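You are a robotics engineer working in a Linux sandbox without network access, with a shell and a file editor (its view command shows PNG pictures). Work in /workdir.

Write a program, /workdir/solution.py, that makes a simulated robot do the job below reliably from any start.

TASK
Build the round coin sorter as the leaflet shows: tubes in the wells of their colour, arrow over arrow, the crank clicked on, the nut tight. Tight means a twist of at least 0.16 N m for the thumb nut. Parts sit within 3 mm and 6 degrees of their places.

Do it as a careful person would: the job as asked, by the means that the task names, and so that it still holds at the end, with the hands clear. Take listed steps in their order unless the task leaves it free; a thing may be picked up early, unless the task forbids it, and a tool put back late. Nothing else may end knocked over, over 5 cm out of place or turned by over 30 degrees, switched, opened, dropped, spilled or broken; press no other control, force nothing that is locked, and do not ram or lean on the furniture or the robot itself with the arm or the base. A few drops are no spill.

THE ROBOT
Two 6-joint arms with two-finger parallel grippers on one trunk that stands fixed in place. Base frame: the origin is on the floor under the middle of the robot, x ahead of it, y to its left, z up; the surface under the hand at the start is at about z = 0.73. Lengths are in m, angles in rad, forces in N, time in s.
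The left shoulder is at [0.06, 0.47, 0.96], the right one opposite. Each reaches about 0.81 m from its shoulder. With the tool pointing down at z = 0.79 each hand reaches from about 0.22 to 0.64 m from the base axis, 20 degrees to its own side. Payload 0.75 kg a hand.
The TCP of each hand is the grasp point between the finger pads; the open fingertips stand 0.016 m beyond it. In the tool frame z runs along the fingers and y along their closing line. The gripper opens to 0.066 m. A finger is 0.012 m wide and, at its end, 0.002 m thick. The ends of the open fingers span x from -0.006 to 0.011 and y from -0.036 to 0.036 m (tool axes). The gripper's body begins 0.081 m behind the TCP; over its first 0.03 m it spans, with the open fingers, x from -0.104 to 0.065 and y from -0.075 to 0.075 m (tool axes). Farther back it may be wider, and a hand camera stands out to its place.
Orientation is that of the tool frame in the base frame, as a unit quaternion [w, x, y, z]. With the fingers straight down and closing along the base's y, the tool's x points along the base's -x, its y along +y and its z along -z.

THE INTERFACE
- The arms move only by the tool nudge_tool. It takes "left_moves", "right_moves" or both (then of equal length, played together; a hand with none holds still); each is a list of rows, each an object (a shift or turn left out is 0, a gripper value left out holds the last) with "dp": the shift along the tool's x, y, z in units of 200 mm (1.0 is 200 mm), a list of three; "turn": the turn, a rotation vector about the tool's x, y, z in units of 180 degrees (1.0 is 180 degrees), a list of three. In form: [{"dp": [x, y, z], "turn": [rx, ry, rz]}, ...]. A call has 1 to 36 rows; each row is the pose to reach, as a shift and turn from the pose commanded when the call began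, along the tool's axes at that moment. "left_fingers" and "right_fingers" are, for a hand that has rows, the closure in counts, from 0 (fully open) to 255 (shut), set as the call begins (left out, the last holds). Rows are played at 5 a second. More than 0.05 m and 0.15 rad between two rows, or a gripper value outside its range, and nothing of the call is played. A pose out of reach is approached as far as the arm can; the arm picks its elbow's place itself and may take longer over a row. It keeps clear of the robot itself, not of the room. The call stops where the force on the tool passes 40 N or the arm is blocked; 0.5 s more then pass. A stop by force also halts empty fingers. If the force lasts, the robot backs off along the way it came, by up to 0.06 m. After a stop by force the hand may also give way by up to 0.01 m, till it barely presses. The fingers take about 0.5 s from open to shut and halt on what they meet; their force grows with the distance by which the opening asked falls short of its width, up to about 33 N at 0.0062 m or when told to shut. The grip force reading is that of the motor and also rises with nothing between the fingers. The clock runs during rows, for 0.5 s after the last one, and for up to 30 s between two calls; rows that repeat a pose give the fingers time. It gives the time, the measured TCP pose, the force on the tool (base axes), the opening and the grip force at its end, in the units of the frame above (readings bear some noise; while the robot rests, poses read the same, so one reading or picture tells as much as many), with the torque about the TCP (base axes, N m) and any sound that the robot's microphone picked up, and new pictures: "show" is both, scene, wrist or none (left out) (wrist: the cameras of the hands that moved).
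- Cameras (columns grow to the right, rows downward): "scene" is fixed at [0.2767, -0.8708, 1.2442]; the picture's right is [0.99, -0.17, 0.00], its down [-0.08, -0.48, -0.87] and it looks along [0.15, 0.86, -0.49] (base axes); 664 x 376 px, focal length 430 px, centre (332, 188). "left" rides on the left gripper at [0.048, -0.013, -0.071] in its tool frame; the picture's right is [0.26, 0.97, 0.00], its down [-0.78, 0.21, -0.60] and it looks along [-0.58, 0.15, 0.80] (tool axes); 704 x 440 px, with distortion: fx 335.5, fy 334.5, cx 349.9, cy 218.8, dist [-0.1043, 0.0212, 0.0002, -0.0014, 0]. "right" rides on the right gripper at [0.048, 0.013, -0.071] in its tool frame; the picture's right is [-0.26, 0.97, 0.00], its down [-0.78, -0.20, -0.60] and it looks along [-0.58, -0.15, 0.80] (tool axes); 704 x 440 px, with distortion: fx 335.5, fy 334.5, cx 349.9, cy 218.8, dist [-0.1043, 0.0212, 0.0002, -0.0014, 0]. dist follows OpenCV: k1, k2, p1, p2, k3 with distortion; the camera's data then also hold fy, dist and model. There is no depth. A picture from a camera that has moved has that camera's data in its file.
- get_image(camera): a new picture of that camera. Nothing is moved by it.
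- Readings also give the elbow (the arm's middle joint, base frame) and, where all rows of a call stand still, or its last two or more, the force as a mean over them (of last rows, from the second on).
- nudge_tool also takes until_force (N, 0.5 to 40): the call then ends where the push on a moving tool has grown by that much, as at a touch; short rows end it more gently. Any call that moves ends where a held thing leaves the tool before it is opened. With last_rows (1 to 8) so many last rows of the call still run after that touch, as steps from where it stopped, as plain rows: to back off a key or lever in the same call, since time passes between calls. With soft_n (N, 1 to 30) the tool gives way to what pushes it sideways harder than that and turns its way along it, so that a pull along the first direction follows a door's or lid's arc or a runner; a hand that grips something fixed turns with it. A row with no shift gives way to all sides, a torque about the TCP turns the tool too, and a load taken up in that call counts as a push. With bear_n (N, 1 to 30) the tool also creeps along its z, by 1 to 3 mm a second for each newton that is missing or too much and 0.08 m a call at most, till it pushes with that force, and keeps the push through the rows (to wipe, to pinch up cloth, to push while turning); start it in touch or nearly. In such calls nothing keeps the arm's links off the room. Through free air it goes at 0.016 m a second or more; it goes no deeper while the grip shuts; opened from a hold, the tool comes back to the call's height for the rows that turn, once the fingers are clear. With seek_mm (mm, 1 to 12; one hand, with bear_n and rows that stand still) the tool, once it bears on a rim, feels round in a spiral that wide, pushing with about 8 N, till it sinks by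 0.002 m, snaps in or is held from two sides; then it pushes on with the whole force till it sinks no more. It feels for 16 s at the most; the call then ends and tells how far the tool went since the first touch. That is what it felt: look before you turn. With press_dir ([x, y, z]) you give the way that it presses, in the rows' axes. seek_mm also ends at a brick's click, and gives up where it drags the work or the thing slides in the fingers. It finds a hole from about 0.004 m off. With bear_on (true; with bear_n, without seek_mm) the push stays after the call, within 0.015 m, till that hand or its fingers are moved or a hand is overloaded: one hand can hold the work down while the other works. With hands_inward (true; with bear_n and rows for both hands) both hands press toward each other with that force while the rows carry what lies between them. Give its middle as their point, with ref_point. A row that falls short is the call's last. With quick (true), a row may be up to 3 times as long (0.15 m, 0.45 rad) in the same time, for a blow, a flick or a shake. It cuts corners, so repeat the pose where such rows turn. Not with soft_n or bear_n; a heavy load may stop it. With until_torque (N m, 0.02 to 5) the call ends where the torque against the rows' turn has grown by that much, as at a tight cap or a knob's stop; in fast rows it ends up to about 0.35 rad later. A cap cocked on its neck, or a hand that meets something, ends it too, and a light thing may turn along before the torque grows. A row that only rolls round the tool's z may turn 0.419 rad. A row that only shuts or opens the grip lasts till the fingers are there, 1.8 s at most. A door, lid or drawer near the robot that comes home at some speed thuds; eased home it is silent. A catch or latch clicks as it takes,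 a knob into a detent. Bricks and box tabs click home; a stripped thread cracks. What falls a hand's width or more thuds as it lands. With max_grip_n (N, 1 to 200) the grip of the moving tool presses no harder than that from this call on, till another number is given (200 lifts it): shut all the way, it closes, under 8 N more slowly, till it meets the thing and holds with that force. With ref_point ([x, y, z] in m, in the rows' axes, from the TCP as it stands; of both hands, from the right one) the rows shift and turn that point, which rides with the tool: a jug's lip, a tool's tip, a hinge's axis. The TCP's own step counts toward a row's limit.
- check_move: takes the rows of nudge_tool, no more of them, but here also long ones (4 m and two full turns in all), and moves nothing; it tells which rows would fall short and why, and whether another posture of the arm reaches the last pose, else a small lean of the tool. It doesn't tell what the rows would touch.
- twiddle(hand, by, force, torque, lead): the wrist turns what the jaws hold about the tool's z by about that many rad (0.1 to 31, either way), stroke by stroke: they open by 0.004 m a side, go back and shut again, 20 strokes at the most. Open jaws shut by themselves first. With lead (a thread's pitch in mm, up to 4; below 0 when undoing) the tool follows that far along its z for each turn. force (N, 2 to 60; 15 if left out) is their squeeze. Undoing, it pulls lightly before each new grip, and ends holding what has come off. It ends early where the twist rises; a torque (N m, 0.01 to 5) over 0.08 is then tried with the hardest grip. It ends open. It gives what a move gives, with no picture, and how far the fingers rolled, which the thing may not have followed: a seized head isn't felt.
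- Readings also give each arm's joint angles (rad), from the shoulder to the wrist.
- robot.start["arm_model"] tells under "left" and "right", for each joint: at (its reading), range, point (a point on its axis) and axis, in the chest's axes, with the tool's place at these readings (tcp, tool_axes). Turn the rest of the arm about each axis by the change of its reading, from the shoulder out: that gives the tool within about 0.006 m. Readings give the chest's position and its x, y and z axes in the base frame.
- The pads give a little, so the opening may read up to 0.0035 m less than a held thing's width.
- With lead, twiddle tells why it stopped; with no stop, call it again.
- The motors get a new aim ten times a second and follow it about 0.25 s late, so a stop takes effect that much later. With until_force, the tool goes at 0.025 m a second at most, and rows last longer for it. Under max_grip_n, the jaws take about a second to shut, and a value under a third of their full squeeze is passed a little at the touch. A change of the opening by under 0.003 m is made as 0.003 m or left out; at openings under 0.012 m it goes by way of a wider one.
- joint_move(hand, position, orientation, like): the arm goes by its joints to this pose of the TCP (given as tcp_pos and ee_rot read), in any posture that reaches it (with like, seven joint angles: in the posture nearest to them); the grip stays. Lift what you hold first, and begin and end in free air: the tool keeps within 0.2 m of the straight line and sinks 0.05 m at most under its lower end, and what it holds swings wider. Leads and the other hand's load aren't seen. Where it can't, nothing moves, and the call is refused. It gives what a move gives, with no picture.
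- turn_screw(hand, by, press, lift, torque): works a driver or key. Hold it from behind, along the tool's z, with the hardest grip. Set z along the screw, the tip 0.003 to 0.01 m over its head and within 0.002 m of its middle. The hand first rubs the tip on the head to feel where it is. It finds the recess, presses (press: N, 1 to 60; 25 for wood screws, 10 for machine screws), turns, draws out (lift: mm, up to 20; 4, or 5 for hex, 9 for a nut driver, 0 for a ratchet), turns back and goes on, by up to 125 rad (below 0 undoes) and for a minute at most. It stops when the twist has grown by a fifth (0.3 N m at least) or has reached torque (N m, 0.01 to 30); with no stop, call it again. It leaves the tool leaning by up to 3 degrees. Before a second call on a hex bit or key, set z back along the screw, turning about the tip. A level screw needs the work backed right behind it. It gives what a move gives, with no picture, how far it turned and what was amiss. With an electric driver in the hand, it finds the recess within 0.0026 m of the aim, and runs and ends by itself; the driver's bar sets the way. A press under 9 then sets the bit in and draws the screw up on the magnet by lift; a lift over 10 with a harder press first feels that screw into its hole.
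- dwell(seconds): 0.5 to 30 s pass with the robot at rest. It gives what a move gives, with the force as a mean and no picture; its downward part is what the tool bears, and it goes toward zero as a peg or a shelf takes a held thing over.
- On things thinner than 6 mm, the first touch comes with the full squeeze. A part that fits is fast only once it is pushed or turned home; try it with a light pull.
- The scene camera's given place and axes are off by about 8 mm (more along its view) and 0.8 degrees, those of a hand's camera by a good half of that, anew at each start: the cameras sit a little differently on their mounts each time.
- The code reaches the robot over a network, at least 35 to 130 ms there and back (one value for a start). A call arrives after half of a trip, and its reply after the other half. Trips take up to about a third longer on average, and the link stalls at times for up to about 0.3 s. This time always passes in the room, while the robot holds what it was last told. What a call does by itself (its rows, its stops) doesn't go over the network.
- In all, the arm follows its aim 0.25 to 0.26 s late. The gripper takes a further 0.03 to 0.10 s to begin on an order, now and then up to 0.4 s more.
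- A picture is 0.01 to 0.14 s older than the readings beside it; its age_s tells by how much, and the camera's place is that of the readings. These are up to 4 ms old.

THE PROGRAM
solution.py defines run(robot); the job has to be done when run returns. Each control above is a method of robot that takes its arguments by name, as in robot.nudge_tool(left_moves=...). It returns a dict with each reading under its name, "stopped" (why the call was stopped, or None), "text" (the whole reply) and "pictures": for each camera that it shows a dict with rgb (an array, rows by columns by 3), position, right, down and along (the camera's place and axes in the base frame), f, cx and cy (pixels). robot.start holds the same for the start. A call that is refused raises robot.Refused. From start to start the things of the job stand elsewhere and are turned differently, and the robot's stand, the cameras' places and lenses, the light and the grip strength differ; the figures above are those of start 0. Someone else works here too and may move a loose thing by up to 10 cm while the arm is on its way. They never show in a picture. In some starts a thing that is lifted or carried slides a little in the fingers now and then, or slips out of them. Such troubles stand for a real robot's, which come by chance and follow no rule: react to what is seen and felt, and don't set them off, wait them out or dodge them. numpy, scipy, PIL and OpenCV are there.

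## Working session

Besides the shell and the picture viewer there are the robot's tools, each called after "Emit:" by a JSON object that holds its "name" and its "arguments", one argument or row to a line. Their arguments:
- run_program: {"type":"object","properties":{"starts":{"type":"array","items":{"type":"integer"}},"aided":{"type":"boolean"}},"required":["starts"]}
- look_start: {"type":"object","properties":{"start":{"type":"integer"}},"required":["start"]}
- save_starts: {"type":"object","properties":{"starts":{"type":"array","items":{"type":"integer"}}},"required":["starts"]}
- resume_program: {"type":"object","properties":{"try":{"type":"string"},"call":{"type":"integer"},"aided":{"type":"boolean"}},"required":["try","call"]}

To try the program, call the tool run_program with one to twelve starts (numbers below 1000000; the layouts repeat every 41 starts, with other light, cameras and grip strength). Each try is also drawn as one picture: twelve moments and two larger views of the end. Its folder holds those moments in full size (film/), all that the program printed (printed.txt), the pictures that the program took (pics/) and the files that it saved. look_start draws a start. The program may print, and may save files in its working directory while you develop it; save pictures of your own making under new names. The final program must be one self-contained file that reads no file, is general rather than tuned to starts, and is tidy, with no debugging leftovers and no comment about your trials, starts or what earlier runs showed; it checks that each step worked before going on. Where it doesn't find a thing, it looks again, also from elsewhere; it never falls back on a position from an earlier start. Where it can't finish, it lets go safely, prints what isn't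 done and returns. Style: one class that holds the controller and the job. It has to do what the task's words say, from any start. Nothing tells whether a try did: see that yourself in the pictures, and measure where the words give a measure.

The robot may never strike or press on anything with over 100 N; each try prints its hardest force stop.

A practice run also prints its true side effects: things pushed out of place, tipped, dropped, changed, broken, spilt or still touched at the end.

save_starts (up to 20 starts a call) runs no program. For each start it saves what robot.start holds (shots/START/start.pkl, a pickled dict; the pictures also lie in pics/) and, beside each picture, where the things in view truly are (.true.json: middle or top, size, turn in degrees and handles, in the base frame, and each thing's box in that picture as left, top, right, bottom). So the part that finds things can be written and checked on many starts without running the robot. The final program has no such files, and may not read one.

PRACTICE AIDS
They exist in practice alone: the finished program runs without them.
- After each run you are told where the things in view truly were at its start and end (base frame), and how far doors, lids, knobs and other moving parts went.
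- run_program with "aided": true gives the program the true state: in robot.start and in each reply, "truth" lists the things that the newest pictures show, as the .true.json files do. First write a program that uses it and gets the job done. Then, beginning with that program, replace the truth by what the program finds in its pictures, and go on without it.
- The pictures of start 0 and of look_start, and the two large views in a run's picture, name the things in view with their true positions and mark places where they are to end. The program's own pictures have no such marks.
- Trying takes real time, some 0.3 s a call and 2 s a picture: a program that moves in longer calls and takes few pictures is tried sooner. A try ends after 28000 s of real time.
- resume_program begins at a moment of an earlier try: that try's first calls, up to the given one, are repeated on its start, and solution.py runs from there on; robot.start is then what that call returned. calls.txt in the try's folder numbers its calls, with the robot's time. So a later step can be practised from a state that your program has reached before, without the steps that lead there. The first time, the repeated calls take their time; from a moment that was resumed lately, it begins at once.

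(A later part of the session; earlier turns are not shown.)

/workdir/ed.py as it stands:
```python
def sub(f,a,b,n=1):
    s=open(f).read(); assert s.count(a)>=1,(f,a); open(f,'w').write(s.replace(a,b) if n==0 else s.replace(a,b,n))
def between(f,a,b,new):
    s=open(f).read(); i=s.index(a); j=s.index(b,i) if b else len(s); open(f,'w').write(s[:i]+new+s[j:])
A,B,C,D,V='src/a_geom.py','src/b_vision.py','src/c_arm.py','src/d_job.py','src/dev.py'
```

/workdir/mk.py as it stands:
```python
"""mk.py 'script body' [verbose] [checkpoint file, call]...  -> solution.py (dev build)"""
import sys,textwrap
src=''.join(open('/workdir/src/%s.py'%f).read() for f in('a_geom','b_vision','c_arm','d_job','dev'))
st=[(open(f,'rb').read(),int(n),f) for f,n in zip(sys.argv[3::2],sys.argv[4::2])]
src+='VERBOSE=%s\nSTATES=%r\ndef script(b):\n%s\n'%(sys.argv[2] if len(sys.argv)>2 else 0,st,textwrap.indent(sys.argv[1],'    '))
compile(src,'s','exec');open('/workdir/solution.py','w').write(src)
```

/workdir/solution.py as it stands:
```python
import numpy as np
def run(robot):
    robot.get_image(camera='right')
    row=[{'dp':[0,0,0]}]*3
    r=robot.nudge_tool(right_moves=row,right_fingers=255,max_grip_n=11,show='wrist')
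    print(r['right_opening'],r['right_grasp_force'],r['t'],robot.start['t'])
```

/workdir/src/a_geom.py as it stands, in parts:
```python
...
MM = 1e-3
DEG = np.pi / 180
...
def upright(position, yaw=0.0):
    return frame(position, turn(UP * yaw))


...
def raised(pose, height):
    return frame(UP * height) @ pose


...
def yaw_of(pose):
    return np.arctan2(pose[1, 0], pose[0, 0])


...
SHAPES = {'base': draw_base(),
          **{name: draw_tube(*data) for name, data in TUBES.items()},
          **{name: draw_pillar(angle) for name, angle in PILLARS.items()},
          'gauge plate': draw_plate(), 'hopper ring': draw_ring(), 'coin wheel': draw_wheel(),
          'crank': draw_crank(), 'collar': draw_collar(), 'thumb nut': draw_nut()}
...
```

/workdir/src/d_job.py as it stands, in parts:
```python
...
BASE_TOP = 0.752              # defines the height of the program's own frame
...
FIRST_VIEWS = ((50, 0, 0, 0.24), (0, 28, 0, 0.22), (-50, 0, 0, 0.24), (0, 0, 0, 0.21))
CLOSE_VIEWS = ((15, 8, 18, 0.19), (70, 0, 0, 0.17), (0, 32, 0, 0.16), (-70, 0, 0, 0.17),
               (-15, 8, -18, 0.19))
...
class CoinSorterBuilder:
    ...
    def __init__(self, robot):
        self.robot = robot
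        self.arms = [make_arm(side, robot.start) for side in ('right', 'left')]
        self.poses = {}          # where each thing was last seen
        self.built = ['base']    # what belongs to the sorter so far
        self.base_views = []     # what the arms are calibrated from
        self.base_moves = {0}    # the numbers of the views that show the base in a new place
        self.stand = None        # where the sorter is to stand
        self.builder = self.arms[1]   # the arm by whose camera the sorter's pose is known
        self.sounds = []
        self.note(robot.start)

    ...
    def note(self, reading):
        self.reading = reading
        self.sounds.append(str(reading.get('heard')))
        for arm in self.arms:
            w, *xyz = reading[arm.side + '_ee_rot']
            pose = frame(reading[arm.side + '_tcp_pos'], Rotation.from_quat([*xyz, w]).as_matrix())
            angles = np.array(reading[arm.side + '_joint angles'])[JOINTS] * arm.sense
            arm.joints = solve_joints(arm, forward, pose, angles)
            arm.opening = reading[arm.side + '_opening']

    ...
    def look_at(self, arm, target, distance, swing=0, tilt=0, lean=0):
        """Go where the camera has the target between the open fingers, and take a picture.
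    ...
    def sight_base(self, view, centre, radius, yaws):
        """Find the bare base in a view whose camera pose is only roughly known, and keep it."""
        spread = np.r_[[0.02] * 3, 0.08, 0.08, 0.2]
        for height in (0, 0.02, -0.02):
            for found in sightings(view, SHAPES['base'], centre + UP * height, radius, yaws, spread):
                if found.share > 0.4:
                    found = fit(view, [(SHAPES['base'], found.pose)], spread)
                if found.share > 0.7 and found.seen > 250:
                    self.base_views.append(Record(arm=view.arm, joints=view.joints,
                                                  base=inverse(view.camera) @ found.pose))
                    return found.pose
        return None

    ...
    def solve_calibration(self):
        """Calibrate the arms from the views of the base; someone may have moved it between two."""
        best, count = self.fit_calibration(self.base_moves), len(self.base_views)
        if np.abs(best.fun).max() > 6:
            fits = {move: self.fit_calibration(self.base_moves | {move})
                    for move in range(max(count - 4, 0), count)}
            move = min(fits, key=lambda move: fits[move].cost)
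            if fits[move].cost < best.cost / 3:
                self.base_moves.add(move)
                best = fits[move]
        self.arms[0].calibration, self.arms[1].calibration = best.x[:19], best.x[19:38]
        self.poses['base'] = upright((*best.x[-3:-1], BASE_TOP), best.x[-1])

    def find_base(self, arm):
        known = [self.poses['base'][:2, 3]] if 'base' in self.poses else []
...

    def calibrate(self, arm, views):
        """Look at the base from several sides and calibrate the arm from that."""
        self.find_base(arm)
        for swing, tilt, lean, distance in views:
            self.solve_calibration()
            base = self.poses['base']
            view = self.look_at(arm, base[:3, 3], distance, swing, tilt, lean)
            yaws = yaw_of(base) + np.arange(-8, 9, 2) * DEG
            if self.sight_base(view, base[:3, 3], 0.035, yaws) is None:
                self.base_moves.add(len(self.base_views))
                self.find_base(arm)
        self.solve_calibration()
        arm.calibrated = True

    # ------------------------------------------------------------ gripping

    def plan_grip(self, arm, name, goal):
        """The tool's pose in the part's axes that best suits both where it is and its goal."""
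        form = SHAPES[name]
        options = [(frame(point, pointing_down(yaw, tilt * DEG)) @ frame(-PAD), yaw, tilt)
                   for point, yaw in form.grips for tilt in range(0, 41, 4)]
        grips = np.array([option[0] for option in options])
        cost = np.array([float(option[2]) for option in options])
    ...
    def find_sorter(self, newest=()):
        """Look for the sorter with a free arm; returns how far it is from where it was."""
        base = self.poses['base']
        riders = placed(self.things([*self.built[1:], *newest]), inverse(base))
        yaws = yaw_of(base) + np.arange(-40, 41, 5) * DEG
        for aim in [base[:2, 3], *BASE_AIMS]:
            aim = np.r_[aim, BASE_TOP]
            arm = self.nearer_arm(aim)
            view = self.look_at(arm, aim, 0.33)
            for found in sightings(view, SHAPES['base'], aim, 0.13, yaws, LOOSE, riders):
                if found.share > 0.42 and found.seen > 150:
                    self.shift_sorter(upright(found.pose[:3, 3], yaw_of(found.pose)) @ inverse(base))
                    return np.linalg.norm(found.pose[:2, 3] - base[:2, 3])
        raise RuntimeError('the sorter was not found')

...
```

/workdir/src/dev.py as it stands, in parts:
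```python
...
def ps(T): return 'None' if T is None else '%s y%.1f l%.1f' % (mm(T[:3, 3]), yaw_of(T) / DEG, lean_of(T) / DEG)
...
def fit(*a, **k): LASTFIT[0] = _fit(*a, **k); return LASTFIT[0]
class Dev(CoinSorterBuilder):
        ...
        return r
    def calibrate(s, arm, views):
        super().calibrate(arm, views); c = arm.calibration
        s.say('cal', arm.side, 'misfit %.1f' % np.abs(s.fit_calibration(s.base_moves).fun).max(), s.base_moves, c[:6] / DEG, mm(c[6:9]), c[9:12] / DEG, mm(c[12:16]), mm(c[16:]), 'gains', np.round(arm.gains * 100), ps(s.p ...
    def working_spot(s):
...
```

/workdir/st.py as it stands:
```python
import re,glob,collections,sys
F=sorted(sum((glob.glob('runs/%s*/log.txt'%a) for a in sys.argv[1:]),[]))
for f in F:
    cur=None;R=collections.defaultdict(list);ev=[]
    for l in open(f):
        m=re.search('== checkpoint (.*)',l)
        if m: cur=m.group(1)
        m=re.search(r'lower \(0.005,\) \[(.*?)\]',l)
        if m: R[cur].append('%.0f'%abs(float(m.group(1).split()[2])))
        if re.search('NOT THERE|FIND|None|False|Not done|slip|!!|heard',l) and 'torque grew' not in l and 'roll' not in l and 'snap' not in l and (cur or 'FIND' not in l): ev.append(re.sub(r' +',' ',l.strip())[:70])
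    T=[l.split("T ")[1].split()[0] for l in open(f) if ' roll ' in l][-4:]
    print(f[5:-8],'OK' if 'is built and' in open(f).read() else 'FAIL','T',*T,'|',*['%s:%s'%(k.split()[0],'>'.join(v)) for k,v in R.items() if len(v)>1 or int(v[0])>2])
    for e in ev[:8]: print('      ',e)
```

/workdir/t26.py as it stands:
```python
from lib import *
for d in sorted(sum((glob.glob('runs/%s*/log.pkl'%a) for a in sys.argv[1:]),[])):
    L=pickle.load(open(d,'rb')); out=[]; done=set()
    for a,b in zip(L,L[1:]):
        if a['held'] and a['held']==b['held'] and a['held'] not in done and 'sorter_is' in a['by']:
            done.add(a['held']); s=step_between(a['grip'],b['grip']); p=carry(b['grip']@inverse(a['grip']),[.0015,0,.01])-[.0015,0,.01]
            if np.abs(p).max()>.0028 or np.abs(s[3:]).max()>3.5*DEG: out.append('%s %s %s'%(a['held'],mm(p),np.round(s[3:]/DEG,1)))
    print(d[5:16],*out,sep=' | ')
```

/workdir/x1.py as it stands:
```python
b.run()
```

```bash
cd /workdir; grep -h "cal .* misfit" runs/03[23]*/log.txt runs/042*/log.txt | awk '{print $6}' | sort -n | awk '{a[NR]=$1} END{for(i=1;i<=NR;i+=12) printf "%s ",a[i]; print "..."; for(i=NR-14;i<=NR;i++) printf "%s ",a[i]; print NR}'; grep "cal .* misfit" runs/03[23]*/log.txt runs/042*/log.txt | awk '$6>4.5' | cut -c1-90
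```

```text
0.7 1.3 1.6 1.8 2.0 2.1 2.3 2.6 3.0 3.3 4.1 5.1 ...
4.6 4.7 4.8 5.1 5.1 5.2 5.3 5.8 6.0 6.7 7.2 7.2 7.9 46.3 46.3 144
runs/032_start53/log.txt:[64 151] cal right misfit 5.2 {0, 10} [-1.6 -0.1 -0.9  6.3  1.3 -
runs/032_start53/log.txt:[77 190] cal left misfit 6.0 {0, 10} [ 1.5  0.4 -0.7 -3.  -2.3  1
runs/032_start58/log.txt:[13 26] cal right misfit 5.1 {0} [ 0.   0.8 -1.1  3.2  3.1  0.5] 
runs/032_start58/log.txt:[24 53] cal left misfit 5.1 {0} [ 1.2 -0.3  0.  -1.6 -1.1  1.5] [
runs/032_start58/log.txt:[70 168] cal right misfit 6.7 {0, 10} [-1.2 -0.4 -0.1  3.3  2.7  
runs/032_start58/log.txt:[83 227] cal left misfit 7.2 {0, 10} [ 1.2  0.1 -0.5 -1.6 -1.   1
runs/033_start86/log.txt:[68 143] cal right misfit 5.3 {0, 10} [-1.2  0.3 -0.2  1.8  1.8  
runs/033_start86/log.txt:[81 181] cal left misfit 5.8 {0, 10} [ 1.7  0.3 -0.3 -4.4 -1.4 -0
runs/042_start94/log.txt:[78 190] cal left misfit 4.6 {0, 10} [ 1.6  0.2 -0.5 -3.  -2.5  1
runs/042_start98/log.txt:[116 302] cal right misfit 46.3 {0, 2, 10, 5} [ 0.1 -6.6 -1.4 -1.
runs/042_start98/log.txt:[129 363] cal left misfit 46.3 {0, 2, 10, 5} [ 1.5 -0.2  0.4 -3.2
runs/042_start99/log.txt:[13 28] cal right misfit 4.8 {0, 2} [-0.  -0.4  0.2  3.4  2.7  1.
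runs/042_start99/log.txt:[24 57] cal left misfit 4.7 {0, 2} [ 1.4 -0.1 -0.3 -1.6 -0.9  1.6
runs/042_start99/log.txt:[79 169] cal right misfit 7.2 {0, 2, 10} [-1.1 -0.5  0.1  3.4  2.
runs/042_start99/log.txt:[92 228] cal left misfit 7.9 {0, 2, 10} [ 1.2  0.2 -0.5 -1.5 -1. 
```

```bash
cd /workdir; python3 - <<'E'
from ed import *
sub(D,"""                if found.share > 0.4:
                    found = fit(view, [(SHAPES['base'], found.pose)], spread)
                if found.share > 0.7 and found.seen > 250:
""","""                if found.share < 0.4:
                    continue
                found = fit(view, [(SHAPES['base'], found.pose)], spread)
                # The gauge plate has the same ring of holes.
                rival = fit(view, [(SHAPES['gauge plate'], raised(found.pose, -4 * MM))], spread)
                if found.share > max(0.7, rival.share) and found.seen > 250:
""")
sub(D,"""        \"\"\"Calibrate the arms from the views of the base; someone may have moved it between two.\"\"\"
""","""        \"\"\"Calibrate the arms from the views of the base; tells whether these agree.

        Someone may have moved the base between two of them.
        \"\"\"
""")
sub(D,"""        self.poses['base'] = upright((*best.x[-3:-1], BASE_TOP), best.x[-1])
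""","""        self.poses['base'] = upright((*best.x[-3:-1], BASE_TOP), best.x[-1])
        return np.abs(best.fun).max() < 20
""")
between(D,"    def calibrate(self, arm, views):","    # ------------------------------------------------------------ gripping",'''    def circle_base(self, arm, views):
        """Look at the base from several sides, each aimed by what the others have taught."""
        self.find_base(arm)
        for swing, tilt, lean, distance in views:
            self.solve_calibration()
            base = self.poses['base']
            view = self.look_at(arm, base[:3, 3], distance, swing, tilt, lean)
            yaws = yaw_of(base) + np.arange(-8, 9, 2) * DEG
            if self.sight_base(view, base[:3, 3], 0.035, yaws) is None:
                self.base_moves.add(len(self.base_views))
                self.find_base(arm)
        arm.calibrated = True
        return self.solve_calibration()

    def calibrate(self, views):
        """Calibrate both arms on the base; begin anew if its views don't agree."""
        for _ in range(3):
            self.base_moves.add(len(self.base_views))
            if all(self.circle_base(arm, views) for arm in self.arms):
                return
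            self.base_views, self.base_moves = [], set()
            for arm in self.arms:
                arm.calibration, arm.calibrated = np.zeros(19), False
        raise RuntimeError('the views of the base do not agree')

''')
sub(D,"self.base_moves = {0}    # the numbers","self.base_moves = set()  # the numbers")
sub(D,"""        for arm in self.arms:
            self.calibrate(arm, FIRST_VIEWS)
""","""        self.calibrate(FIRST_VIEWS)
""")
sub(D,"""        self.base_moves.add(len(self.base_views))
        for arm in self.arms:
            self.calibrate(arm, CLOSE_VIEWS)
""","""        self.calibrate(CLOSE_VIEWS)
""")
sub(D,"""                if found.share > 0.42 and found.seen > 150:
""","""                if found.share > 0.42 and found.seen > 150 and abs(found.step[2]) < 7 * MM:
""")
sub(V,"""    def calibrate(s, arm, views):
        super().calibrate(arm, views); c = arm.calibration""","""    def circle_base(s, arm, views):
        r = super().circle_base(arm, views); c = arm.calibration""")
sub(V,"""'gains', np.round(arm.gains * 100), ps(s.poses['base']))""","""'gains', np.round(arm.gains * 100), ps(s.poses['base'])); return r""")
E
grep -h "FIND" runs/0[34]*/log.txt | awk '{print $8}' | tr -d ']' | sort -n | uniq -c | tr '\n' ' '; grep -h FIND runs/042*/log.txt | head -3; python3 mk.py "$(cat x1.py)" 1
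```

```text
      1 750.4       1 750.8       1 751.4       2 751.5       3 751.6       3 751.7       6 751.8       3 751.9       5 752.       5 752.1       5 752.2       6 752.3       4 752.4       1 752.5       2 752.6       2 752.7       3 752.8       2 752.9 [56 121]   FIND sorter 9.0 [416.4  32.4 752.3] y-7.4 l0.0 n645 s0.95 d[ 5.3 -6.3  0.3] r[0.  0.  7.2]
[53 111]   FIND sorter 9.8 [353.1  15.6 752.8] y0.2 l0.0 n619 s0.16 d[-0.4  0.5 -0.7] r[-0.  -0.1  0.6]
[50 103]   FIND sorter 13.0 [358.9  -3.  752.9] y-4.3 l0.0 n645 s0.96 d[4.7 4.3 0.9] r[-0.1  0.1 -5.8]
```

Emit:
{"name": "run_program", "arguments": {
  "starts": [98,124,125,126,127,128,129,130,131,132,133,139]
}}

```text
start 98: the program ran to its end; ended at 1564 s after 779 calls; force stops 0; side effects: none; picture: runs/045_start98/film.png
truly, at the start (base frame, m): round coin sorter base middle [0.457, 0.122, 0.741], turned -87.0 degrees; five pence tube middle [0.4, 0.478, 0.771], turned -90.0 degrees; one penny tube middle [0.32, 0.544, 0.771], turned -90.0 degrees; twenty pence tube middle [0.4, 0.346, 0.771], turned -90.0 degrees; one pound tube middle [0.32, 0.412, 0.771], turned -90.0 degrees; ten pence tube middle [0.4, 0.544, 0.771], turned -90.0 degrees; two pence tube middle [0.32, 0.478, 0.771], turned -90.0 degrees; fifty pence tube middle [0.32, 0.346, 0.771], turned -90.0 degrees; two pound tube middle [0.4, 0.412, 0.771], turned -90.0 degrees; pillar middle [0.505, 0.4, 0.78], turned -90.0 degrees; pillar middle [0.57, 0.4, 0.78], turned -90.0 degrees; pillar middle [0.505, 0.34, 0.78], turned -90.0 degrees; pillar middle [0.57, 0.34, 0.78], turned -90.0 degrees; gauge plate middle [0.507, -0.117, 0.766], turned -88.0 degrees; hopper ring middle [0.336, -0.224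, 0.746], turned -88.0 degrees; coin wheel middle [0.54, 0.507, 0.747], turned -90.0 degrees
truly, at the end (base frame, m): round coin sorter base middle [0.349, 0.081, 0.741], turned -90.0 degrees; five pence tube middle [0.303, 0.062, 0.773], turned -92.0 degrees; one penny tube middle [0.331, 0.033, 0.773], turned -92.0 degrees; twenty pence tube middle [0.371, 0.033, 0.773], turned -91.0 degrees; one pound tube middle [0.399, 0.061, 0.773], turned -91.0 degrees; ten pence tube middle [0.399, 0.101, 0.773], turned -103.0 degrees; two pence tube middle [0.371, 0.129, 0.773], turned -93.0 degrees; fifty pence tube middle [0.331, 0.13, 0.773], turned -92.0 degrees; two pound tube middle [0.303, 0.102, 0.773], turned -91.0 degrees; pillar middle [0.414, 0.018, 0.784], turned -92.0 degrees; pillar middle [0.289, 0.019, 0.784], turned -95.0 degrees; pillar middle [0.414, 0.143, 0.784], turned -93.0 degrees; pillar middle [0.29, 0.143, 0.784], turned -93.0 degrees; gauge plate middle [0.344, 0.08, 0.848], turned -90.0 degrees; hopper ring middle [0.352, 0.08, 0.832], turned -90.0 degrees; coin wheel middle [0.352, 0.08, 0.833], turned -90.0 degrees
FAILED RuntimeError('the thumb nut did not come tight')
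real 2003 s built 19

start 124: the program ran to its end; ended at 1019 s after 583 calls; force stops 0; side effects: none; picture: runs/045_start124/film.png
truly, at the start (base frame, m): round coin sorter base middle [0.519, -0.094, 0.741], turned -89.0 degrees; five pence tube middle [0.45, 0.278, 0.771], turned -90.0 degrees; one penny tube middle [0.37, 0.344, 0.771], turned -90.0 degrees; twenty pence tube middle [0.45, 0.146, 0.771], turned -90.0 degrees; one pound tube middle [0.37, 0.212, 0.771], turned -90.0 degrees; ten pence tube middle [0.45, 0.344, 0.771], turned -90.0 degrees; two pence tube middle [0.37, 0.278, 0.771], turned -90.0 degrees; fifty pence tube middle [0.37, 0.146, 0.771], turned -90.0 degrees; two pound tube middle [0.45, 0.212, 0.771], turned -90.0 degrees; pillar middle [0.555, 0.2, 0.78], turned -90.0 degrees; pillar middle [0.62, 0.2, 0.78], turned -90.0 degrees; pillar middle [0.555, 0.14, 0.78], turned -90.0 degrees; pillar middle [0.62, 0.14, 0.78], turned -90.0 degrees; gauge plate middle [0.561, -0.322, 0.766], turned -89.0 degrees; hopper ring middle [0.39, -0.428, 0.746], turned -89.0 degrees; coin wheel middle [0.59, 0.307, 0.747], turned -90.0 degrees
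truly, at the end (base frame, m): round coin sorter base middle [0.407, -0.033, 0.741], turned -93.0 degrees; five pence tube middle [0.36, -0.049, 0.773], turned -92.0 degrees; one penny tube middle [0.386, -0.079, 0.773], turned -90.0 degrees; twenty pence tube middle [0.426, -0.082, 0.773], turned -94.0 degrees; one pound tube middle [0.456, -0.055, 0.773], turned -92.0 degrees; ten pence tube middle [0.458, -0.016, 0.773], turned -95.0 degrees; two pence tube middle [0.432, 0.014, 0.773], turned -94.0 degrees; fifty pence tube middle [0.392, 0.017, 0.773], turned -94.0 degrees; two pound tube middle [0.362, -0.009, 0.773], turned -92.0 degrees; pillar middle [0.468, -0.099, 0.784], turned -100.0 degrees; pillar middle [0.343, -0.091, 0.784], turned -103.0 degrees; pillar middle [0.475, 0.025, 0.784], turned -80.0 degrees; pillar middle [0.351, 0.034, 0.784], turned -85.0 degrees; gauge plate middle [0.401, -0.032, 0.848], turned -94.0 degrees; hopper ring middle [0.409, -0.033, 0.832], turned -94.0 degrees; coin wheel middle [0.409, -0.033, 0.833], turned -95.0 degrees
real 1256 s built 19

start 125: the program ran to its end; ended at 999 s after 533 calls; force stops 0; side effects: none; picture: runs/045_start125/film.png
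truly, at the start (base frame, m): round coin sorter base middle [0.465, 0.065, 0.741], turned -93.0 degrees; five pence tube middle [0.4, 0.428, 0.771], turned -90.0 degrees; one penny tube middle [0.32, 0.494, 0.771], turned -90.0 degrees; twenty pence tube middle [0.4, 0.296, 0.771], turned -90.0 degrees; one pound tube middle [0.32, 0.362, 0.771], turned -90.0 degrees; ten pence tube middle [0.4, 0.494, 0.771], turned -90.0 degrees; two pence tube middle [0.32, 0.428, 0.771], turned -90.0 degrees; fifty pence tube middle [0.32, 0.296, 0.771], turned -90.0 degrees; two pound tube middle [0.4, 0.362, 0.771], turned -90.0 degrees; pillar middle [0.505, 0.35, 0.78], turned -90.0 degrees; pillar middle [0.57, 0.35, 0.78], turned -90.0 degrees; pillar middle [0.505, 0.29, 0.78], turned -90.0 degrees; pillar middle [0.57, 0.29, 0.78], turned -90.0 degrees; gauge plate middle [0.51, -0.177, 0.766], turned -89.0 degrees; hopper ring middle [0.339, -0.283, 0.746], turned -89.0 degrees; coin wheel middle [0.54, 0.457, 0.747], turned -90.0 degrees
truly, at the end (base frame, m): round coin sorter base middle [0.358, 0.024, 0.741], turned -91.0 degrees; five pence tube middle [0.312, 0.005, 0.773], turned -91.0 degrees; twenty pence tube middle [0.38, -0.024, 0.773], turned -91.0 degrees; one pound tube middle [0.409, 0.003, 0.773], turned -89.0 degrees; ten pence tube middle [0.409, 0.043, 0.773], turned -92.0 degrees; two pence tube middle [0.381, 0.072, 0.773], turned -91.0 degrees; fifty pence tube middle [0.341, 0.073, 0.773], turned -91.0 degrees; two pound tube middle [0.313, 0.044, 0.773], turned -90.0 degrees; pillar middle [0.422, -0.039, 0.784], turned -79.0 degrees; pillar middle [0.298, -0.038, 0.784], turned -101.0 degrees; pillar middle [0.424, 0.085, 0.784],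 turned -77.0 degrees; pillar middle [0.299, 0.087, 0.784], turned -104.0 degrees; gauge plate middle [0.353, 0.024, 0.848], turned -90.0 degrees; hopper ring middle [0.361, 0.024, 0.832], turned -90.0 degrees; coin wheel middle [0.361, 0.025, 0.833], turned -90.0 degrees; collar middle [0.361, 0.025, 0.859], turned -95.0 degrees
real 1273 s built 19

start 126: the program ran to its end; ended at 1081 s after 616 calls; force stops 0; side effects: none; picture: runs/045_start126/film.png
truly, at the start (base frame, m): round coin sorter base middle [0.465, 0.035, 0.741], turned -91.0 degrees; five pence tube middle [0.4, 0.378, 0.771], turned -90.0 degrees; one penny tube middle [0.32, 0.444, 0.771], turned -90.0 degrees; twenty pence tube middle [0.4, 0.246, 0.771], turned -90.0 degrees; one pound tube middle [0.32, 0.312, 0.771], turned -90.0 degrees; ten pence tube middle [0.4, 0.444, 0.771], turned -90.0 degrees; two pence tube middle [0.32, 0.378, 0.771], turned -90.0 degrees; fifty pence tube middle [0.32, 0.246, 0.771], turned -90.0 degrees; two pound tube middle [0.4, 0.312, 0.771], turned -90.0 degrees; pillar middle [0.505, 0.3, 0.78], turned -90.0 degrees; pillar middle [0.57, 0.3, 0.78], turned -90.0 degrees; pillar middle [0.505, 0.24, 0.78], turned -90.0 degrees; pillar middle [0.57, 0.24, 0.78], turned -90.0 degrees; gauge plate middle [0.519, -0.22, 0.766], turned -88.0 degrees; hopper ring middle [0.349, -0.327, 0.746], turned -88.0 degrees; coin wheel middle [0.54, 0.407, 0.747], turned -90.0 degrees
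truly, at the end (base frame, m): round coin sorter base middle [0.362, 0.016, 0.741], turned -89.0 degrees; five pence tube middle [0.318, -0.005, 0.773], turned -89.0 degrees; twenty pence tube middle [0.386, -0.031, 0.773], turned -89.0 degrees; one pound tube middle [0.413, -0.003, 0.773], turned -87.0 degrees; ten pence tube middle [0.413, 0.036, 0.773], turned -90.0 degrees; two pence tube middle [0.384, 0.064, 0.773], turned -89.0 degrees; fifty pence tube middle [0.343, 0.064, 0.773], turned -90.0 degrees; two pound tube middle [0.317, 0.035, 0.773], turned -87.0 degrees; pillar middle [0.428, -0.045, 0.784], turned -99.0 degrees; pillar middle [0.303, -0.047, 0.784], turned -33.0 degrees; pillar middle [0.426, 0.079, 0.784], turned -100.0 degrees; pillar middle [0.302, 0.078, 0.784], turned -102.0 degrees; gauge plate middle [0.356, 0.016, 0.848], turned -89.0 degrees; hopper ring middle [0.365, 0.016, 0.832], turned -89.0 degrees; coin wheel middle [0.364, 0.016, 0.833], turned -87.0 degrees; collar middle [0.364, 0.016, 0.859], turned 75.0 degrees
real 1378 s built 19

start 127: the program ran to its end; ended at 1050 s after 590 calls; force stops 0; side effects: none; picture: runs/045_start127/film.png
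truly, at the start (base frame, m): round coin sorter base middle [0.436, 0.07, 0.741], turned -76.0 degrees; five pence tube middle [0.4, 0.428, 0.771], turned -90.0 degrees; one penny tube middle [0.32, 0.494, 0.771], turned -90.0 degrees; twenty pence tube middle [0.4, 0.296, 0.771], turned -90.0 degrees; one pound tube middle [0.32, 0.362, 0.771], turned -90.0 degrees; ten pence tube middle [0.4, 0.494, 0.771], turned -90.0 degrees; two pence tube middle [0.32, 0.428, 0.771], turned -90.0 degrees; fifty pence tube middle [0.32, 0.296, 0.771], turned -90.0 degrees; two pound tube middle [0.4, 0.362, 0.771], turned -90.0 degrees; pillar middle [0.505, 0.35, 0.78], turned -90.0 degrees; pillar middle [0.57, 0.35, 0.78], turned -90.0 degrees; pillar middle [0.505, 0.29, 0.78], turned -90.0 degrees; pillar middle [0.57, 0.29, 0.78], turned -90.0 degrees; gauge plate middle [0.525, -0.206, 0.766], turned -92.0 degrees; hopper ring middle [0.347, -0.301, 0.746], turned -92.0 degrees; coin wheel middle [0.54, 0.457, 0.747], turned -90.0 degrees
truly, at the end (base frame, m): round coin sorter base middle [0.358, 0.009, 0.741], turned -90.0 degrees; five pence tube middle [0.312, -0.01, 0.773], turned -90.0 degrees; one penny tube middle [0.34, -0.038, 0.773], turned -90.0 degrees; twenty pence tube middle [0.379, -0.039, 0.773], turned -90.0 degrees; one pound tube middle [0.408, -0.011, 0.773], turned -88.0 degrees; ten pence tube middle [0.409, 0.029, 0.773], turned -89.0 degrees; two pence tube middle [0.38, 0.057, 0.773], turned -90.0 degrees; fifty pence tube middle [0.34, 0.057, 0.773], turned -90.0 degrees; two pound tube middle [0.312, 0.029, 0.773], turned -89.0 degrees; pillar middle [0.423, -0.054, 0.784], turned -98.0 degrees; pillar middle [0.298, -0.053, 0.784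], turned -100.0 degrees; pillar middle [0.424, 0.071, 0.784], turned -79.0 degrees; pillar middle [0.299, 0.072, 0.784], turned -101.0 degrees; gauge plate middle [0.353, 0.009, 0.848], turned -90.0 degrees; hopper ring middle [0.361, 0.009, 0.832], turned -90.0 degrees; coin wheel middle [0.361, 0.009, 0.833], turned -86.0 degrees
real 1291 s built 19

start 128: the program ran to its end; ended at 988 s after 569 calls; force stops 0; side effects: none; picture: runs/045_start128/film.png
truly, at the start (base frame, m): round coin sorter base middle [0.486, -0.034, 0.741], turned -75.0 degrees; five pence tube middle [0.45, 0.328, 0.771], turned -90.0 degrees; one penny tube middle [0.37, 0.394, 0.771], turned -90.0 degrees; twenty pence tube middle [0.45, 0.196, 0.771], turned -90.0 degrees; one pound tube middle [0.37, 0.262, 0.771], turned -90.0 degrees; ten pence tube middle [0.45, 0.394, 0.771], turned -90.0 degrees; two pence tube middle [0.37, 0.328, 0.771], turned -90.0 degrees; fifty pence tube middle [0.37, 0.196, 0.771], turned -90.0 degrees; two pound tube middle [0.45, 0.262, 0.771], turned -90.0 degrees; pillar middle [0.555, 0.25, 0.78], turned -90.0 degrees; pillar middle [0.62, 0.25, 0.78], turned -90.0 degrees; pillar middle [0.555, 0.19, 0.78], turned -90.0 degrees; pillar middle [0.62, 0.19, 0.78], turned -90.0 degrees; gauge plate middle [0.563, -0.262, 0.766], turned -88.0 degrees; hopper ring middle [0.392, -0.369, 0.746], turned -88.0 degrees; coin wheel middle [0.59, 0.357, 0.747], turned -90.0 degrees
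truly, at the end (base frame, m): round coin sorter base middle [0.403, 0.036, 0.741], turned -94.0 degrees; five pence tube middle [0.356, 0.019, 0.773], turned -92.0 degrees; one penny tube middle [0.382, -0.01, 0.773], turned -94.0 degrees; twenty pence tube middle [0.422, -0.013, 0.773], turned -94.0 degrees; one pound tube middle [0.452, 0.012, 0.773], turned -92.0 degrees; ten pence tube middle [0.454, 0.053, 0.773], turned -93.0 degrees; two pence tube middle [0.428, 0.083, 0.773], turned -94.0 degrees; fifty pence tube middle [0.388, 0.086, 0.773], turned -93.0 degrees; two pound tube middle [0.359, 0.059, 0.773], turned -93.0 degrees; pillar middle [0.463, -0.03, 0.784], turned -106.0 degrees; pillar middle [0.339, -0.022, 0.784], turned -104.0 degrees; pillar middle [0.472, 0.094, 0.784], turned -81.0 degrees; pillar middle [0.347, 0.102, 0.784], turned -82.0 degrees; gauge plate middle [0.397, 0.036, 0.848], turned -93.0 degrees; hopper ring middle [0.405, 0.035, 0.832], turned -93.0 degrees; coin wheel middle [0.405, 0.035, 0.833], turned -91.0 degrees
real 1232 s built 19

start 129: the program ran to its end; ended at 977 s after 559 calls; force stops 0; side effects: none; picture: runs/045_start129/film.png
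truly, at the start (base frame, m): round coin sorter base middle [0.452, 0.014, 0.741], turned -95.0 degrees; five pence tube middle [0.4, 0.378, 0.771], turned -90.0 degrees; one penny tube middle [0.32, 0.444, 0.771], turned -90.0 degrees; twenty pence tube middle [0.4, 0.246, 0.771], turned -90.0 degrees; one pound tube middle [0.32, 0.312, 0.771], turned -90.0 degrees; ten pence tube middle [0.4, 0.444, 0.771], turned -90.0 degrees; two pence tube middle [0.32, 0.378, 0.771], turned -90.0 degrees; fifty pence tube middle [0.32, 0.246, 0.771], turned -90.0 degrees; two pound tube middle [0.4, 0.312, 0.771], turned -90.0 degrees; pillar middle [0.505, 0.3, 0.78], turned -90.0 degrees; pillar middle [0.57, 0.3, 0.78], turned -90.0 degrees; pillar middle [0.505, 0.24, 0.78], turned -90.0 degrees; pillar middle [0.57, 0.24, 0.78], turned -90.0 degrees; gauge plate middle [0.521, -0.229, 0.766], turned -93.0 degrees; hopper ring middle [0.342, -0.322, 0.746], turned -93.0 degrees; coin wheel middle [0.54, 0.407, 0.747], turned -90.0 degrees
truly, at the end (base frame, m): round coin sorter base middle [0.356, 0.013, 0.741], turned -90.0 degrees; five pence tube middle [0.31, -0.006, 0.773], turned -88.0 degrees; one penny tube middle [0.339, -0.036, 0.773], turned -90.0 degrees; twenty pence tube middle [0.379, -0.036, 0.773], turned -89.0 degrees; one pound tube middle [0.406, -0.007, 0.773], turned -89.0 degrees; ten pence tube middle [0.406, 0.033, 0.773], turned -90.0 degrees; two pence tube middle [0.378, 0.06, 0.773], turned -90.0 degrees; fifty pence tube middle [0.339, 0.061, 0.773], turned -90.0 degrees; two pound tube middle [0.311, 0.033, 0.773], turned -88.0 degrees; pillar middle [0.421, -0.049, 0.784], turned -95.0 degrees; pillar middle [0.296, -0.05, 0.784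], turned -79.0 degrees; pillar middle [0.421, 0.075, 0.784], turned -100.0 degrees; pillar middle [0.296, 0.075, 0.784], turned -81.0 degrees; gauge plate middle [0.351, 0.012, 0.848], turned -90.0 degrees; hopper ring middle [0.359, 0.012, 0.832], turned -90.0 degrees; coin wheel middle [0.359, 0.012, 0.833], turned -90.0 degrees
real 1218 s built 19

start 130: the program ran to its end; ended at 1015 s after 573 calls; force stops 0; side effects: none; picture: runs/045_start130/film.png
truly, at the start (base frame, m): round coin sorter base middle [0.468, -0.034, 0.741], turned -87.0 degrees; five pence tube middle [0.4, 0.328, 0.771], turned -90.0 degrees; one penny tube middle [0.32, 0.394, 0.771], turned -90.0 degrees; twenty pence tube middle [0.4, 0.196, 0.771], turned -90.0 degrees; one pound tube middle [0.32, 0.262, 0.771], turned -90.0 degrees; ten pence tube middle [0.4, 0.394, 0.771], turned -90.0 degrees; two pence tube middle [0.32, 0.328, 0.771], turned -90.0 degrees; fifty pence tube middle [0.32, 0.196, 0.771], turned -90.0 degrees; two pound tube middle [0.4, 0.262, 0.771], turned -90.0 degrees; pillar middle [0.505, 0.25, 0.78], turned -90.0 degrees; pillar middle [0.57, 0.25, 0.78], turned -90.0 degrees; pillar middle [0.505, 0.19, 0.78], turned -90.0 degrees; pillar middle [0.57, 0.19, 0.78], turned -90.0 degrees; gauge plate middle [0.524, -0.249, 0.766], turned -92.0 degrees; hopper ring middle [0.348, -0.346, 0.746], turned -92.0 degrees; coin wheel middle [0.54, 0.357, 0.747], turned -90.0 degrees
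truly, at the end (base frame, m): round coin sorter base middle [0.361, 0.015, 0.741], turned -93.0 degrees; five pence tube middle [0.313, -0.002, 0.773], turned -92.0 degrees; one penny tube middle [0.341, -0.032, 0.773], turned -92.0 degrees; twenty pence tube middle [0.381, -0.034, 0.773], turned -102.0 degrees; one pound tube middle [0.409, -0.007, 0.773], turned -93.0 degrees; ten pence tube middle [0.413, 0.032, 0.773], turned -94.0 degrees; two pence tube middle [0.386, 0.062, 0.773], turned -93.0 degrees; fifty pence tube middle [0.347, 0.064, 0.773], turned -94.0 degrees; two pound tube middle [0.316, 0.038, 0.773], turned -92.0 degrees; pillar middle [0.421, -0.051, 0.784], turned -105.0 degrees; pillar middle [0.298, -0.043, 0.784], turned -102.0 degrees; pillar middle [0.429, 0.074, 0.784], turned -104.0 degrees; pillar middle [0.304, 0.081, 0.784], turned -82.0 degrees; gauge plate middle [0.354, 0.015, 0.848], turned -94.0 degrees; hopper ring middle [0.364, 0.016, 0.832], turned -93.0 degrees; coin wheel middle [0.362, 0.014, 0.833], turned -89.0 degrees
real 1248 s built 19

start 131: the program ran to its end; ended at 1070 s after 614 calls; force stops 0; side effects: none; picture: runs/045_start131/film.png
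truly, at the start (base frame, m): round coin sorter base middle [0.508, -0.042, 0.741], turned -85.0 degrees; five pence tube middle [0.45, 0.328, 0.771], turned -90.0 degrees; one penny tube middle [0.37, 0.394, 0.771], turned -90.0 degrees; twenty pence tube middle [0.45, 0.196, 0.771], turned -90.0 degrees; one pound tube middle [0.37, 0.262, 0.771], turned -90.0 degrees; ten pence tube middle [0.45, 0.394, 0.771], turned -90.0 degrees; two pence tube middle [0.37, 0.328, 0.771], turned -90.0 degrees; fifty pence tube middle [0.37, 0.196, 0.771], turned -90.0 degrees; two pound tube middle [0.45, 0.262, 0.771], turned -90.0 degrees; pillar middle [0.555, 0.25, 0.78], turned -90.0 degrees; pillar middle [0.62, 0.25, 0.78], turned -90.0 degrees; pillar middle [0.555, 0.19, 0.78], turned -90.0 degrees; pillar middle [0.62, 0.19, 0.78], turned -90.0 degrees; gauge plate middle [0.57, -0.275, 0.766], turned -92.0 degrees; hopper ring middle [0.394, -0.373, 0.746], turned -92.0 degrees; coin wheel middle [0.59, 0.357, 0.747], turned -90.0 degrees
truly, at the end (base frame, m): round coin sorter base middle [0.416, 0.035, 0.741], turned -90.0 degrees; five pence tube middle [0.371, 0.015, 0.773], turned -89.0 degrees; one penny tube middle [0.399, -0.013, 0.773], turned -89.0 degrees; twenty pence tube middle [0.439, -0.013, 0.773], turned -89.0 degrees; one pound tube middle [0.467, 0.016, 0.773], turned -88.0 degrees; ten pence tube middle [0.466, 0.055, 0.773], turned -89.0 degrees; two pence tube middle [0.438, 0.083, 0.773], turned -89.0 degrees; fifty pence tube middle [0.399, 0.083, 0.773], turned -90.0 degrees; two pound tube middle [0.37, 0.055, 0.773], turned -87.0 degrees; pillar middle [0.481, -0.026, 0.784], turned -78.0 degrees; pillar middle [0.357, -0.028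, 0.784], turned -80.0 degrees; pillar middle [0.481, 0.098, 0.784], turned -79.0 degrees; pillar middle [0.356, 0.097, 0.784], turned -76.0 degrees; gauge plate middle [0.41, 0.036, 0.848], turned -89.0 degrees; hopper ring middle [0.419, 0.036, 0.832], turned -89.0 degrees; coin wheel middle [0.418, 0.036, 0.833], turned -89.0 degrees
real 1287 s built 19

start 132: the program ran to its end; ended at 1012 s after 572 calls; force stops 0; side effects: none; picture: runs/045_start132/film.png
truly, at the start (base frame, m): round coin sorter base middle [0.491, 0.061, 0.741], turned -89.0 degrees; five pence tube middle [0.45, 0.428, 0.771], turned -90.0 degrees; one penny tube middle [0.37, 0.494, 0.771], turned -90.0 degrees; twenty pence tube middle [0.45, 0.296, 0.771], turned -90.0 degrees; one pound tube middle [0.37, 0.362, 0.771], turned -90.0 degrees; ten pence tube middle [0.45, 0.494, 0.771], turned -90.0 degrees; two pence tube middle [0.37, 0.428, 0.771], turned -90.0 degrees; fifty pence tube middle [0.37, 0.296, 0.771], turned -90.0 degrees; two pound tube middle [0.45, 0.362, 0.771], turned -90.0 degrees; pillar middle [0.555, 0.35, 0.78], turned -90.0 degrees; pillar middle [0.62, 0.35, 0.78], turned -90.0 degrees; pillar middle [0.555, 0.29, 0.78], turned -90.0 degrees; pillar middle [0.62, 0.29, 0.78], turned -90.0 degrees; gauge plate middle [0.56, -0.189, 0.766], turned -92.0 degrees; hopper ring middle [0.383, -0.285, 0.746], turned -92.0 degrees; coin wheel middle [0.59, 0.457, 0.747], turned -90.0 degrees
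truly, at the end (base frame, m): round coin sorter base middle [0.396, 0.025, 0.741], turned -90.0 degrees; five pence tube middle [0.351, 0.005, 0.773], turned -89.0 degrees; one penny tube middle [0.38, -0.022, 0.773], turned -103.0 degrees; twenty pence tube middle [0.419, -0.022, 0.773], turned -90.0 degrees; one pound tube middle [0.447, 0.006, 0.773], turned -87.0 degrees; ten pence tube middle [0.447, 0.045, 0.773], turned -90.0 degrees; two pence tube middle [0.419, 0.074, 0.773], turned -90.0 degrees; fifty pence tube middle [0.378, 0.074, 0.773], turned -91.0 degrees; two pound tube middle [0.351, 0.045, 0.773], turned -89.0 degrees; pillar middle [0.462, -0.036, 0.784], turned -83.0 degrees; pillar middle [0.337, -0.038, 0.784], turned -112.0 degrees; pillar middle [0.46, 0.089, 0.784], turned -96.0 degrees; pillar middle [0.336, 0.087, 0.784], turned -91.0 degrees; gauge plate middle [0.391, 0.025, 0.848], turned -90.0 degrees; hopper ring middle [0.399, 0.025, 0.832], turned -90.0 degrees; coin wheel middle [0.399, 0.025, 0.833], turned -95.0 degrees
real 1310 s built 19

start 133: the program ran to its end; ended at 1061 s after 585 calls; force stops 0; side effects: none; picture: runs/045_start133/film.png
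truly, at the start (base frame, m): round coin sorter base middle [0.503, 0.059, 0.741], turned -92.0 degrees; five pence tube middle [0.45, 0.428, 0.771], turned -90.0 degrees; one penny tube middle [0.37, 0.494, 0.771], turned -90.0 degrees; twenty pence tube middle [0.45, 0.296, 0.771], turned -90.0 degrees; one pound tube middle [0.37, 0.362, 0.771], turned -90.0 degrees; ten pence tube middle [0.45, 0.494, 0.771], turned -90.0 degrees; two pence tube middle [0.37, 0.428, 0.771], turned -90.0 degrees; fifty pence tube middle [0.37, 0.296, 0.771], turned -90.0 degrees; two pound tube middle [0.45, 0.362, 0.771], turned -90.0 degrees; pillar middle [0.555, 0.35, 0.78], turned -90.0 degrees; pillar middle [0.62, 0.35, 0.78], turned -90.0 degrees; pillar middle [0.555, 0.29, 0.78], turned -90.0 degrees; pillar middle [0.62, 0.29, 0.78], turned -90.0 degrees; gauge plate middle [0.562, -0.148, 0.766], turned -92.0 degrees; hopper ring middle [0.385, -0.245, 0.746], turned -92.0 degrees; coin wheel middle [0.59, 0.457, 0.747], turned -90.0 degrees
truly, at the end (base frame, m): round coin sorter base middle [0.397, 0.056, 0.741], turned -89.0 degrees; five pence tube middle [0.351, 0.036, 0.773], turned -91.0 degrees; twenty pence tube middle [0.42, 0.009, 0.773], turned -90.0 degrees; one pound tube middle [0.447, 0.037, 0.773], turned -103.0 degrees; ten pence tube middle [0.447, 0.077, 0.773], turned -90.0 degrees; two pence tube middle [0.419, 0.105, 0.773], turned -89.0 degrees; fifty pence tube middle [0.378, 0.104, 0.773], turned -93.0 degrees; two pound tube middle [0.351, 0.076, 0.773], turned -102.0 degrees; pillar middle [0.462, -0.005, 0.784], turned -76.0 degrees; pillar middle [0.338, -0.007, 0.784], turned -101.0 degrees; pillar middle [0.461, 0.119, 0.784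], turned -80.0 degrees; pillar middle [0.336, 0.118, 0.784], turned -78.0 degrees; gauge plate middle [0.391, 0.056, 0.848], turned -90.0 degrees; hopper ring middle [0.399, 0.056, 0.832], turned -90.0 degrees; coin wheel middle [0.4, 0.057, 0.833], turned -90.0 degrees; collar middle [0.4, 0.057, 0.859], turned -89.0 degrees
real 1317 s built 19

start 139: the program ran to its end; ended at 1078 s after 593 calls; force stops 0; side effects: none; picture: runs/045_start139/film.png
truly, at the start (base frame, m): round coin sorter base middle [0.457, 0.122, 0.741], turned -87.0 degrees; five pence tube middle [0.4, 0.478, 0.771], turned -90.0 degrees; one penny tube middle [0.32, 0.544, 0.771], turned -90.0 degrees; twenty pence tube middle [0.4, 0.346, 0.771], turned -90.0 degrees; one pound tube middle [0.32, 0.412, 0.771], turned -90.0 degrees; ten pence tube middle [0.4, 0.544, 0.771], turned -90.0 degrees; two pence tube middle [0.32, 0.478, 0.771], turned -90.0 degrees; fifty pence tube middle [0.32, 0.346, 0.771], turned -90.0 degrees; two pound tube middle [0.4, 0.412, 0.771], turned -90.0 degrees; pillar middle [0.505, 0.4, 0.78], turned -90.0 degrees; pillar middle [0.57, 0.4, 0.78], turned -90.0 degrees; pillar middle [0.505, 0.34, 0.78], turned -90.0 degrees; pillar middle [0.57, 0.34, 0.78], turned -90.0 degrees; gauge plate middle [0.507, -0.117, 0.766], turned -88.0 degrees; hopper ring middle [0.336, -0.224, 0.746], turned -88.0 degrees; coin wheel middle [0.54, 0.507, 0.747], turned -90.0 degrees
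truly, at the end (base frame, m): round coin sorter base middle [0.351, 0.082, 0.741], turned -90.0 degrees; five pence tube middle [0.305, 0.062, 0.773], turned -90.0 degrees; one pound tube middle [0.401, 0.062, 0.773], turned -91.0 degrees; ten pence tube middle [0.401, 0.102, 0.773], turned -92.0 degrees; two pence tube middle [0.373, 0.129, 0.773], turned -94.0 degrees; fifty pence tube middle [0.333, 0.13, 0.773], turned -91.0 degrees; two pound tube middle [0.305, 0.101, 0.773], turned -98.0 degrees; pillar middle [0.416, 0.02, 0.784], turned -76.0 degrees; pillar middle [0.291, 0.019, 0.784], turned -98.0 degrees; pillar middle [0.416, 0.144, 0.784], turned -102.0 degrees; pillar middle [0.291, 0.144, 0.784], turned -78.0 degrees; gauge plate middle [0.345, 0.082, 0.848], turned -90.0 degrees; hopper ring middle [0.353, 0.082, 0.832], turned -90.0 degrees; coin wheel middle [0.353, 0.081, 0.833], turned -85.0 degrees; collar middle [0.353, 0.081, 0.859], turned -99.0 degrees; crank middle [0.355, 0.056, 0.859], turned -85.0 degrees
real 1309 s built 19
```

```bash
cd /workdir; python3 st.py 045; python3 t26.py 045 | grep '|'
```

```text
045_start124 OK T 0.14 0.17 0.26 0.26 | hopper:7>0
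045_start125 OK T 0.02 0.08 0.27 0.26 |
045_start126 OK T 0.03 0.05 0.25 0.29 | teal:12>1
       !! stopped 524 stopped in row 8 (right hand): the held thing left the 
045_start127 OK T 0.02 0.01 0.29 0.33 | purple:15>0 third:12>1
045_start128 OK T 0.03 0.19 0.32 0.36 | first:13>1
045_start129 OK T 0.11 0.02 0.32 0.33 |
045_start130 OK T 0.07 0.19 0.24 0.31 |
       [428 737] spot crank None
045_start131 OK T 0.11 0.13 0.27 0.36 | yellow:12>1 teal:12>1 second:13>1
       [40 87] grasp base False 26.0 14.0
045_start132 OK T 0.05 0.21 0.3 0.32 | hopper:3
045_start133 OK T 0.05 0.11 0.3 0.27 | green:11>0
       [476 829] spot collar None
045_start139 OK T 0.02 0.09 0.29 0.38 | third:3 fourth:1>1 gauge:16>2
       [344 641] INSPECT fourth pillar False [0.4 0.8 3.2] [-0.7 -0.1 -0. ] r
045_start98 FAIL T -0.02 0.11 -0.02 -0.01 | red:10>0
       [76 161] base right None
       [113 243] FIND sorter 11.3 [349.7 79.3 751.7] y-0.7 l0.0 n606 s0.22 d[
       [506 879] spot collar None
       !! stopped 542 stopped in row 5 (right hand): the held thing left the 
       [579 985] INSPECT thumb nut None [-1.2 0. 0.5] [0.6 0.4 0.3] real 1217
       [646 1175] SCREW False
       [714 1362] SCREW False
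       [777 1555] SCREW False
045_start12 | hopper ring [ 0.2 -0.4 14.8] [-0.6 -0.7 -1.4]
045_start12 | hopper ring [-2.2  0.5  0.8] [-0.3 -0.6 -5. ]
045_start12 | hopper ring [-4.1 -0.1  0.8] [-0.  -0.3 -7.7] | coin wheel [ 0.  -0.8  0.9] [ 0.2 -0.1 -8.8]
045_start13 | hopper ring [ 3.3 -0.6  0.8] [ 1.  -2.7  3.8]
045_start13 | first pillar [ 1.  -0.6  5.9] [-0.2  0.3  0.3] | second pillar [-0.4 -0.4  3.5] [ 0.1 -0.6  0.3]
045_start13 | gauge plate [ 4.4 -0.4 18.1] [ 0.4 -0.3  2. ]
045_start98 | hopper ring [-0.2  1.   9.9] [-0.7 -1.3 -0.3]
```

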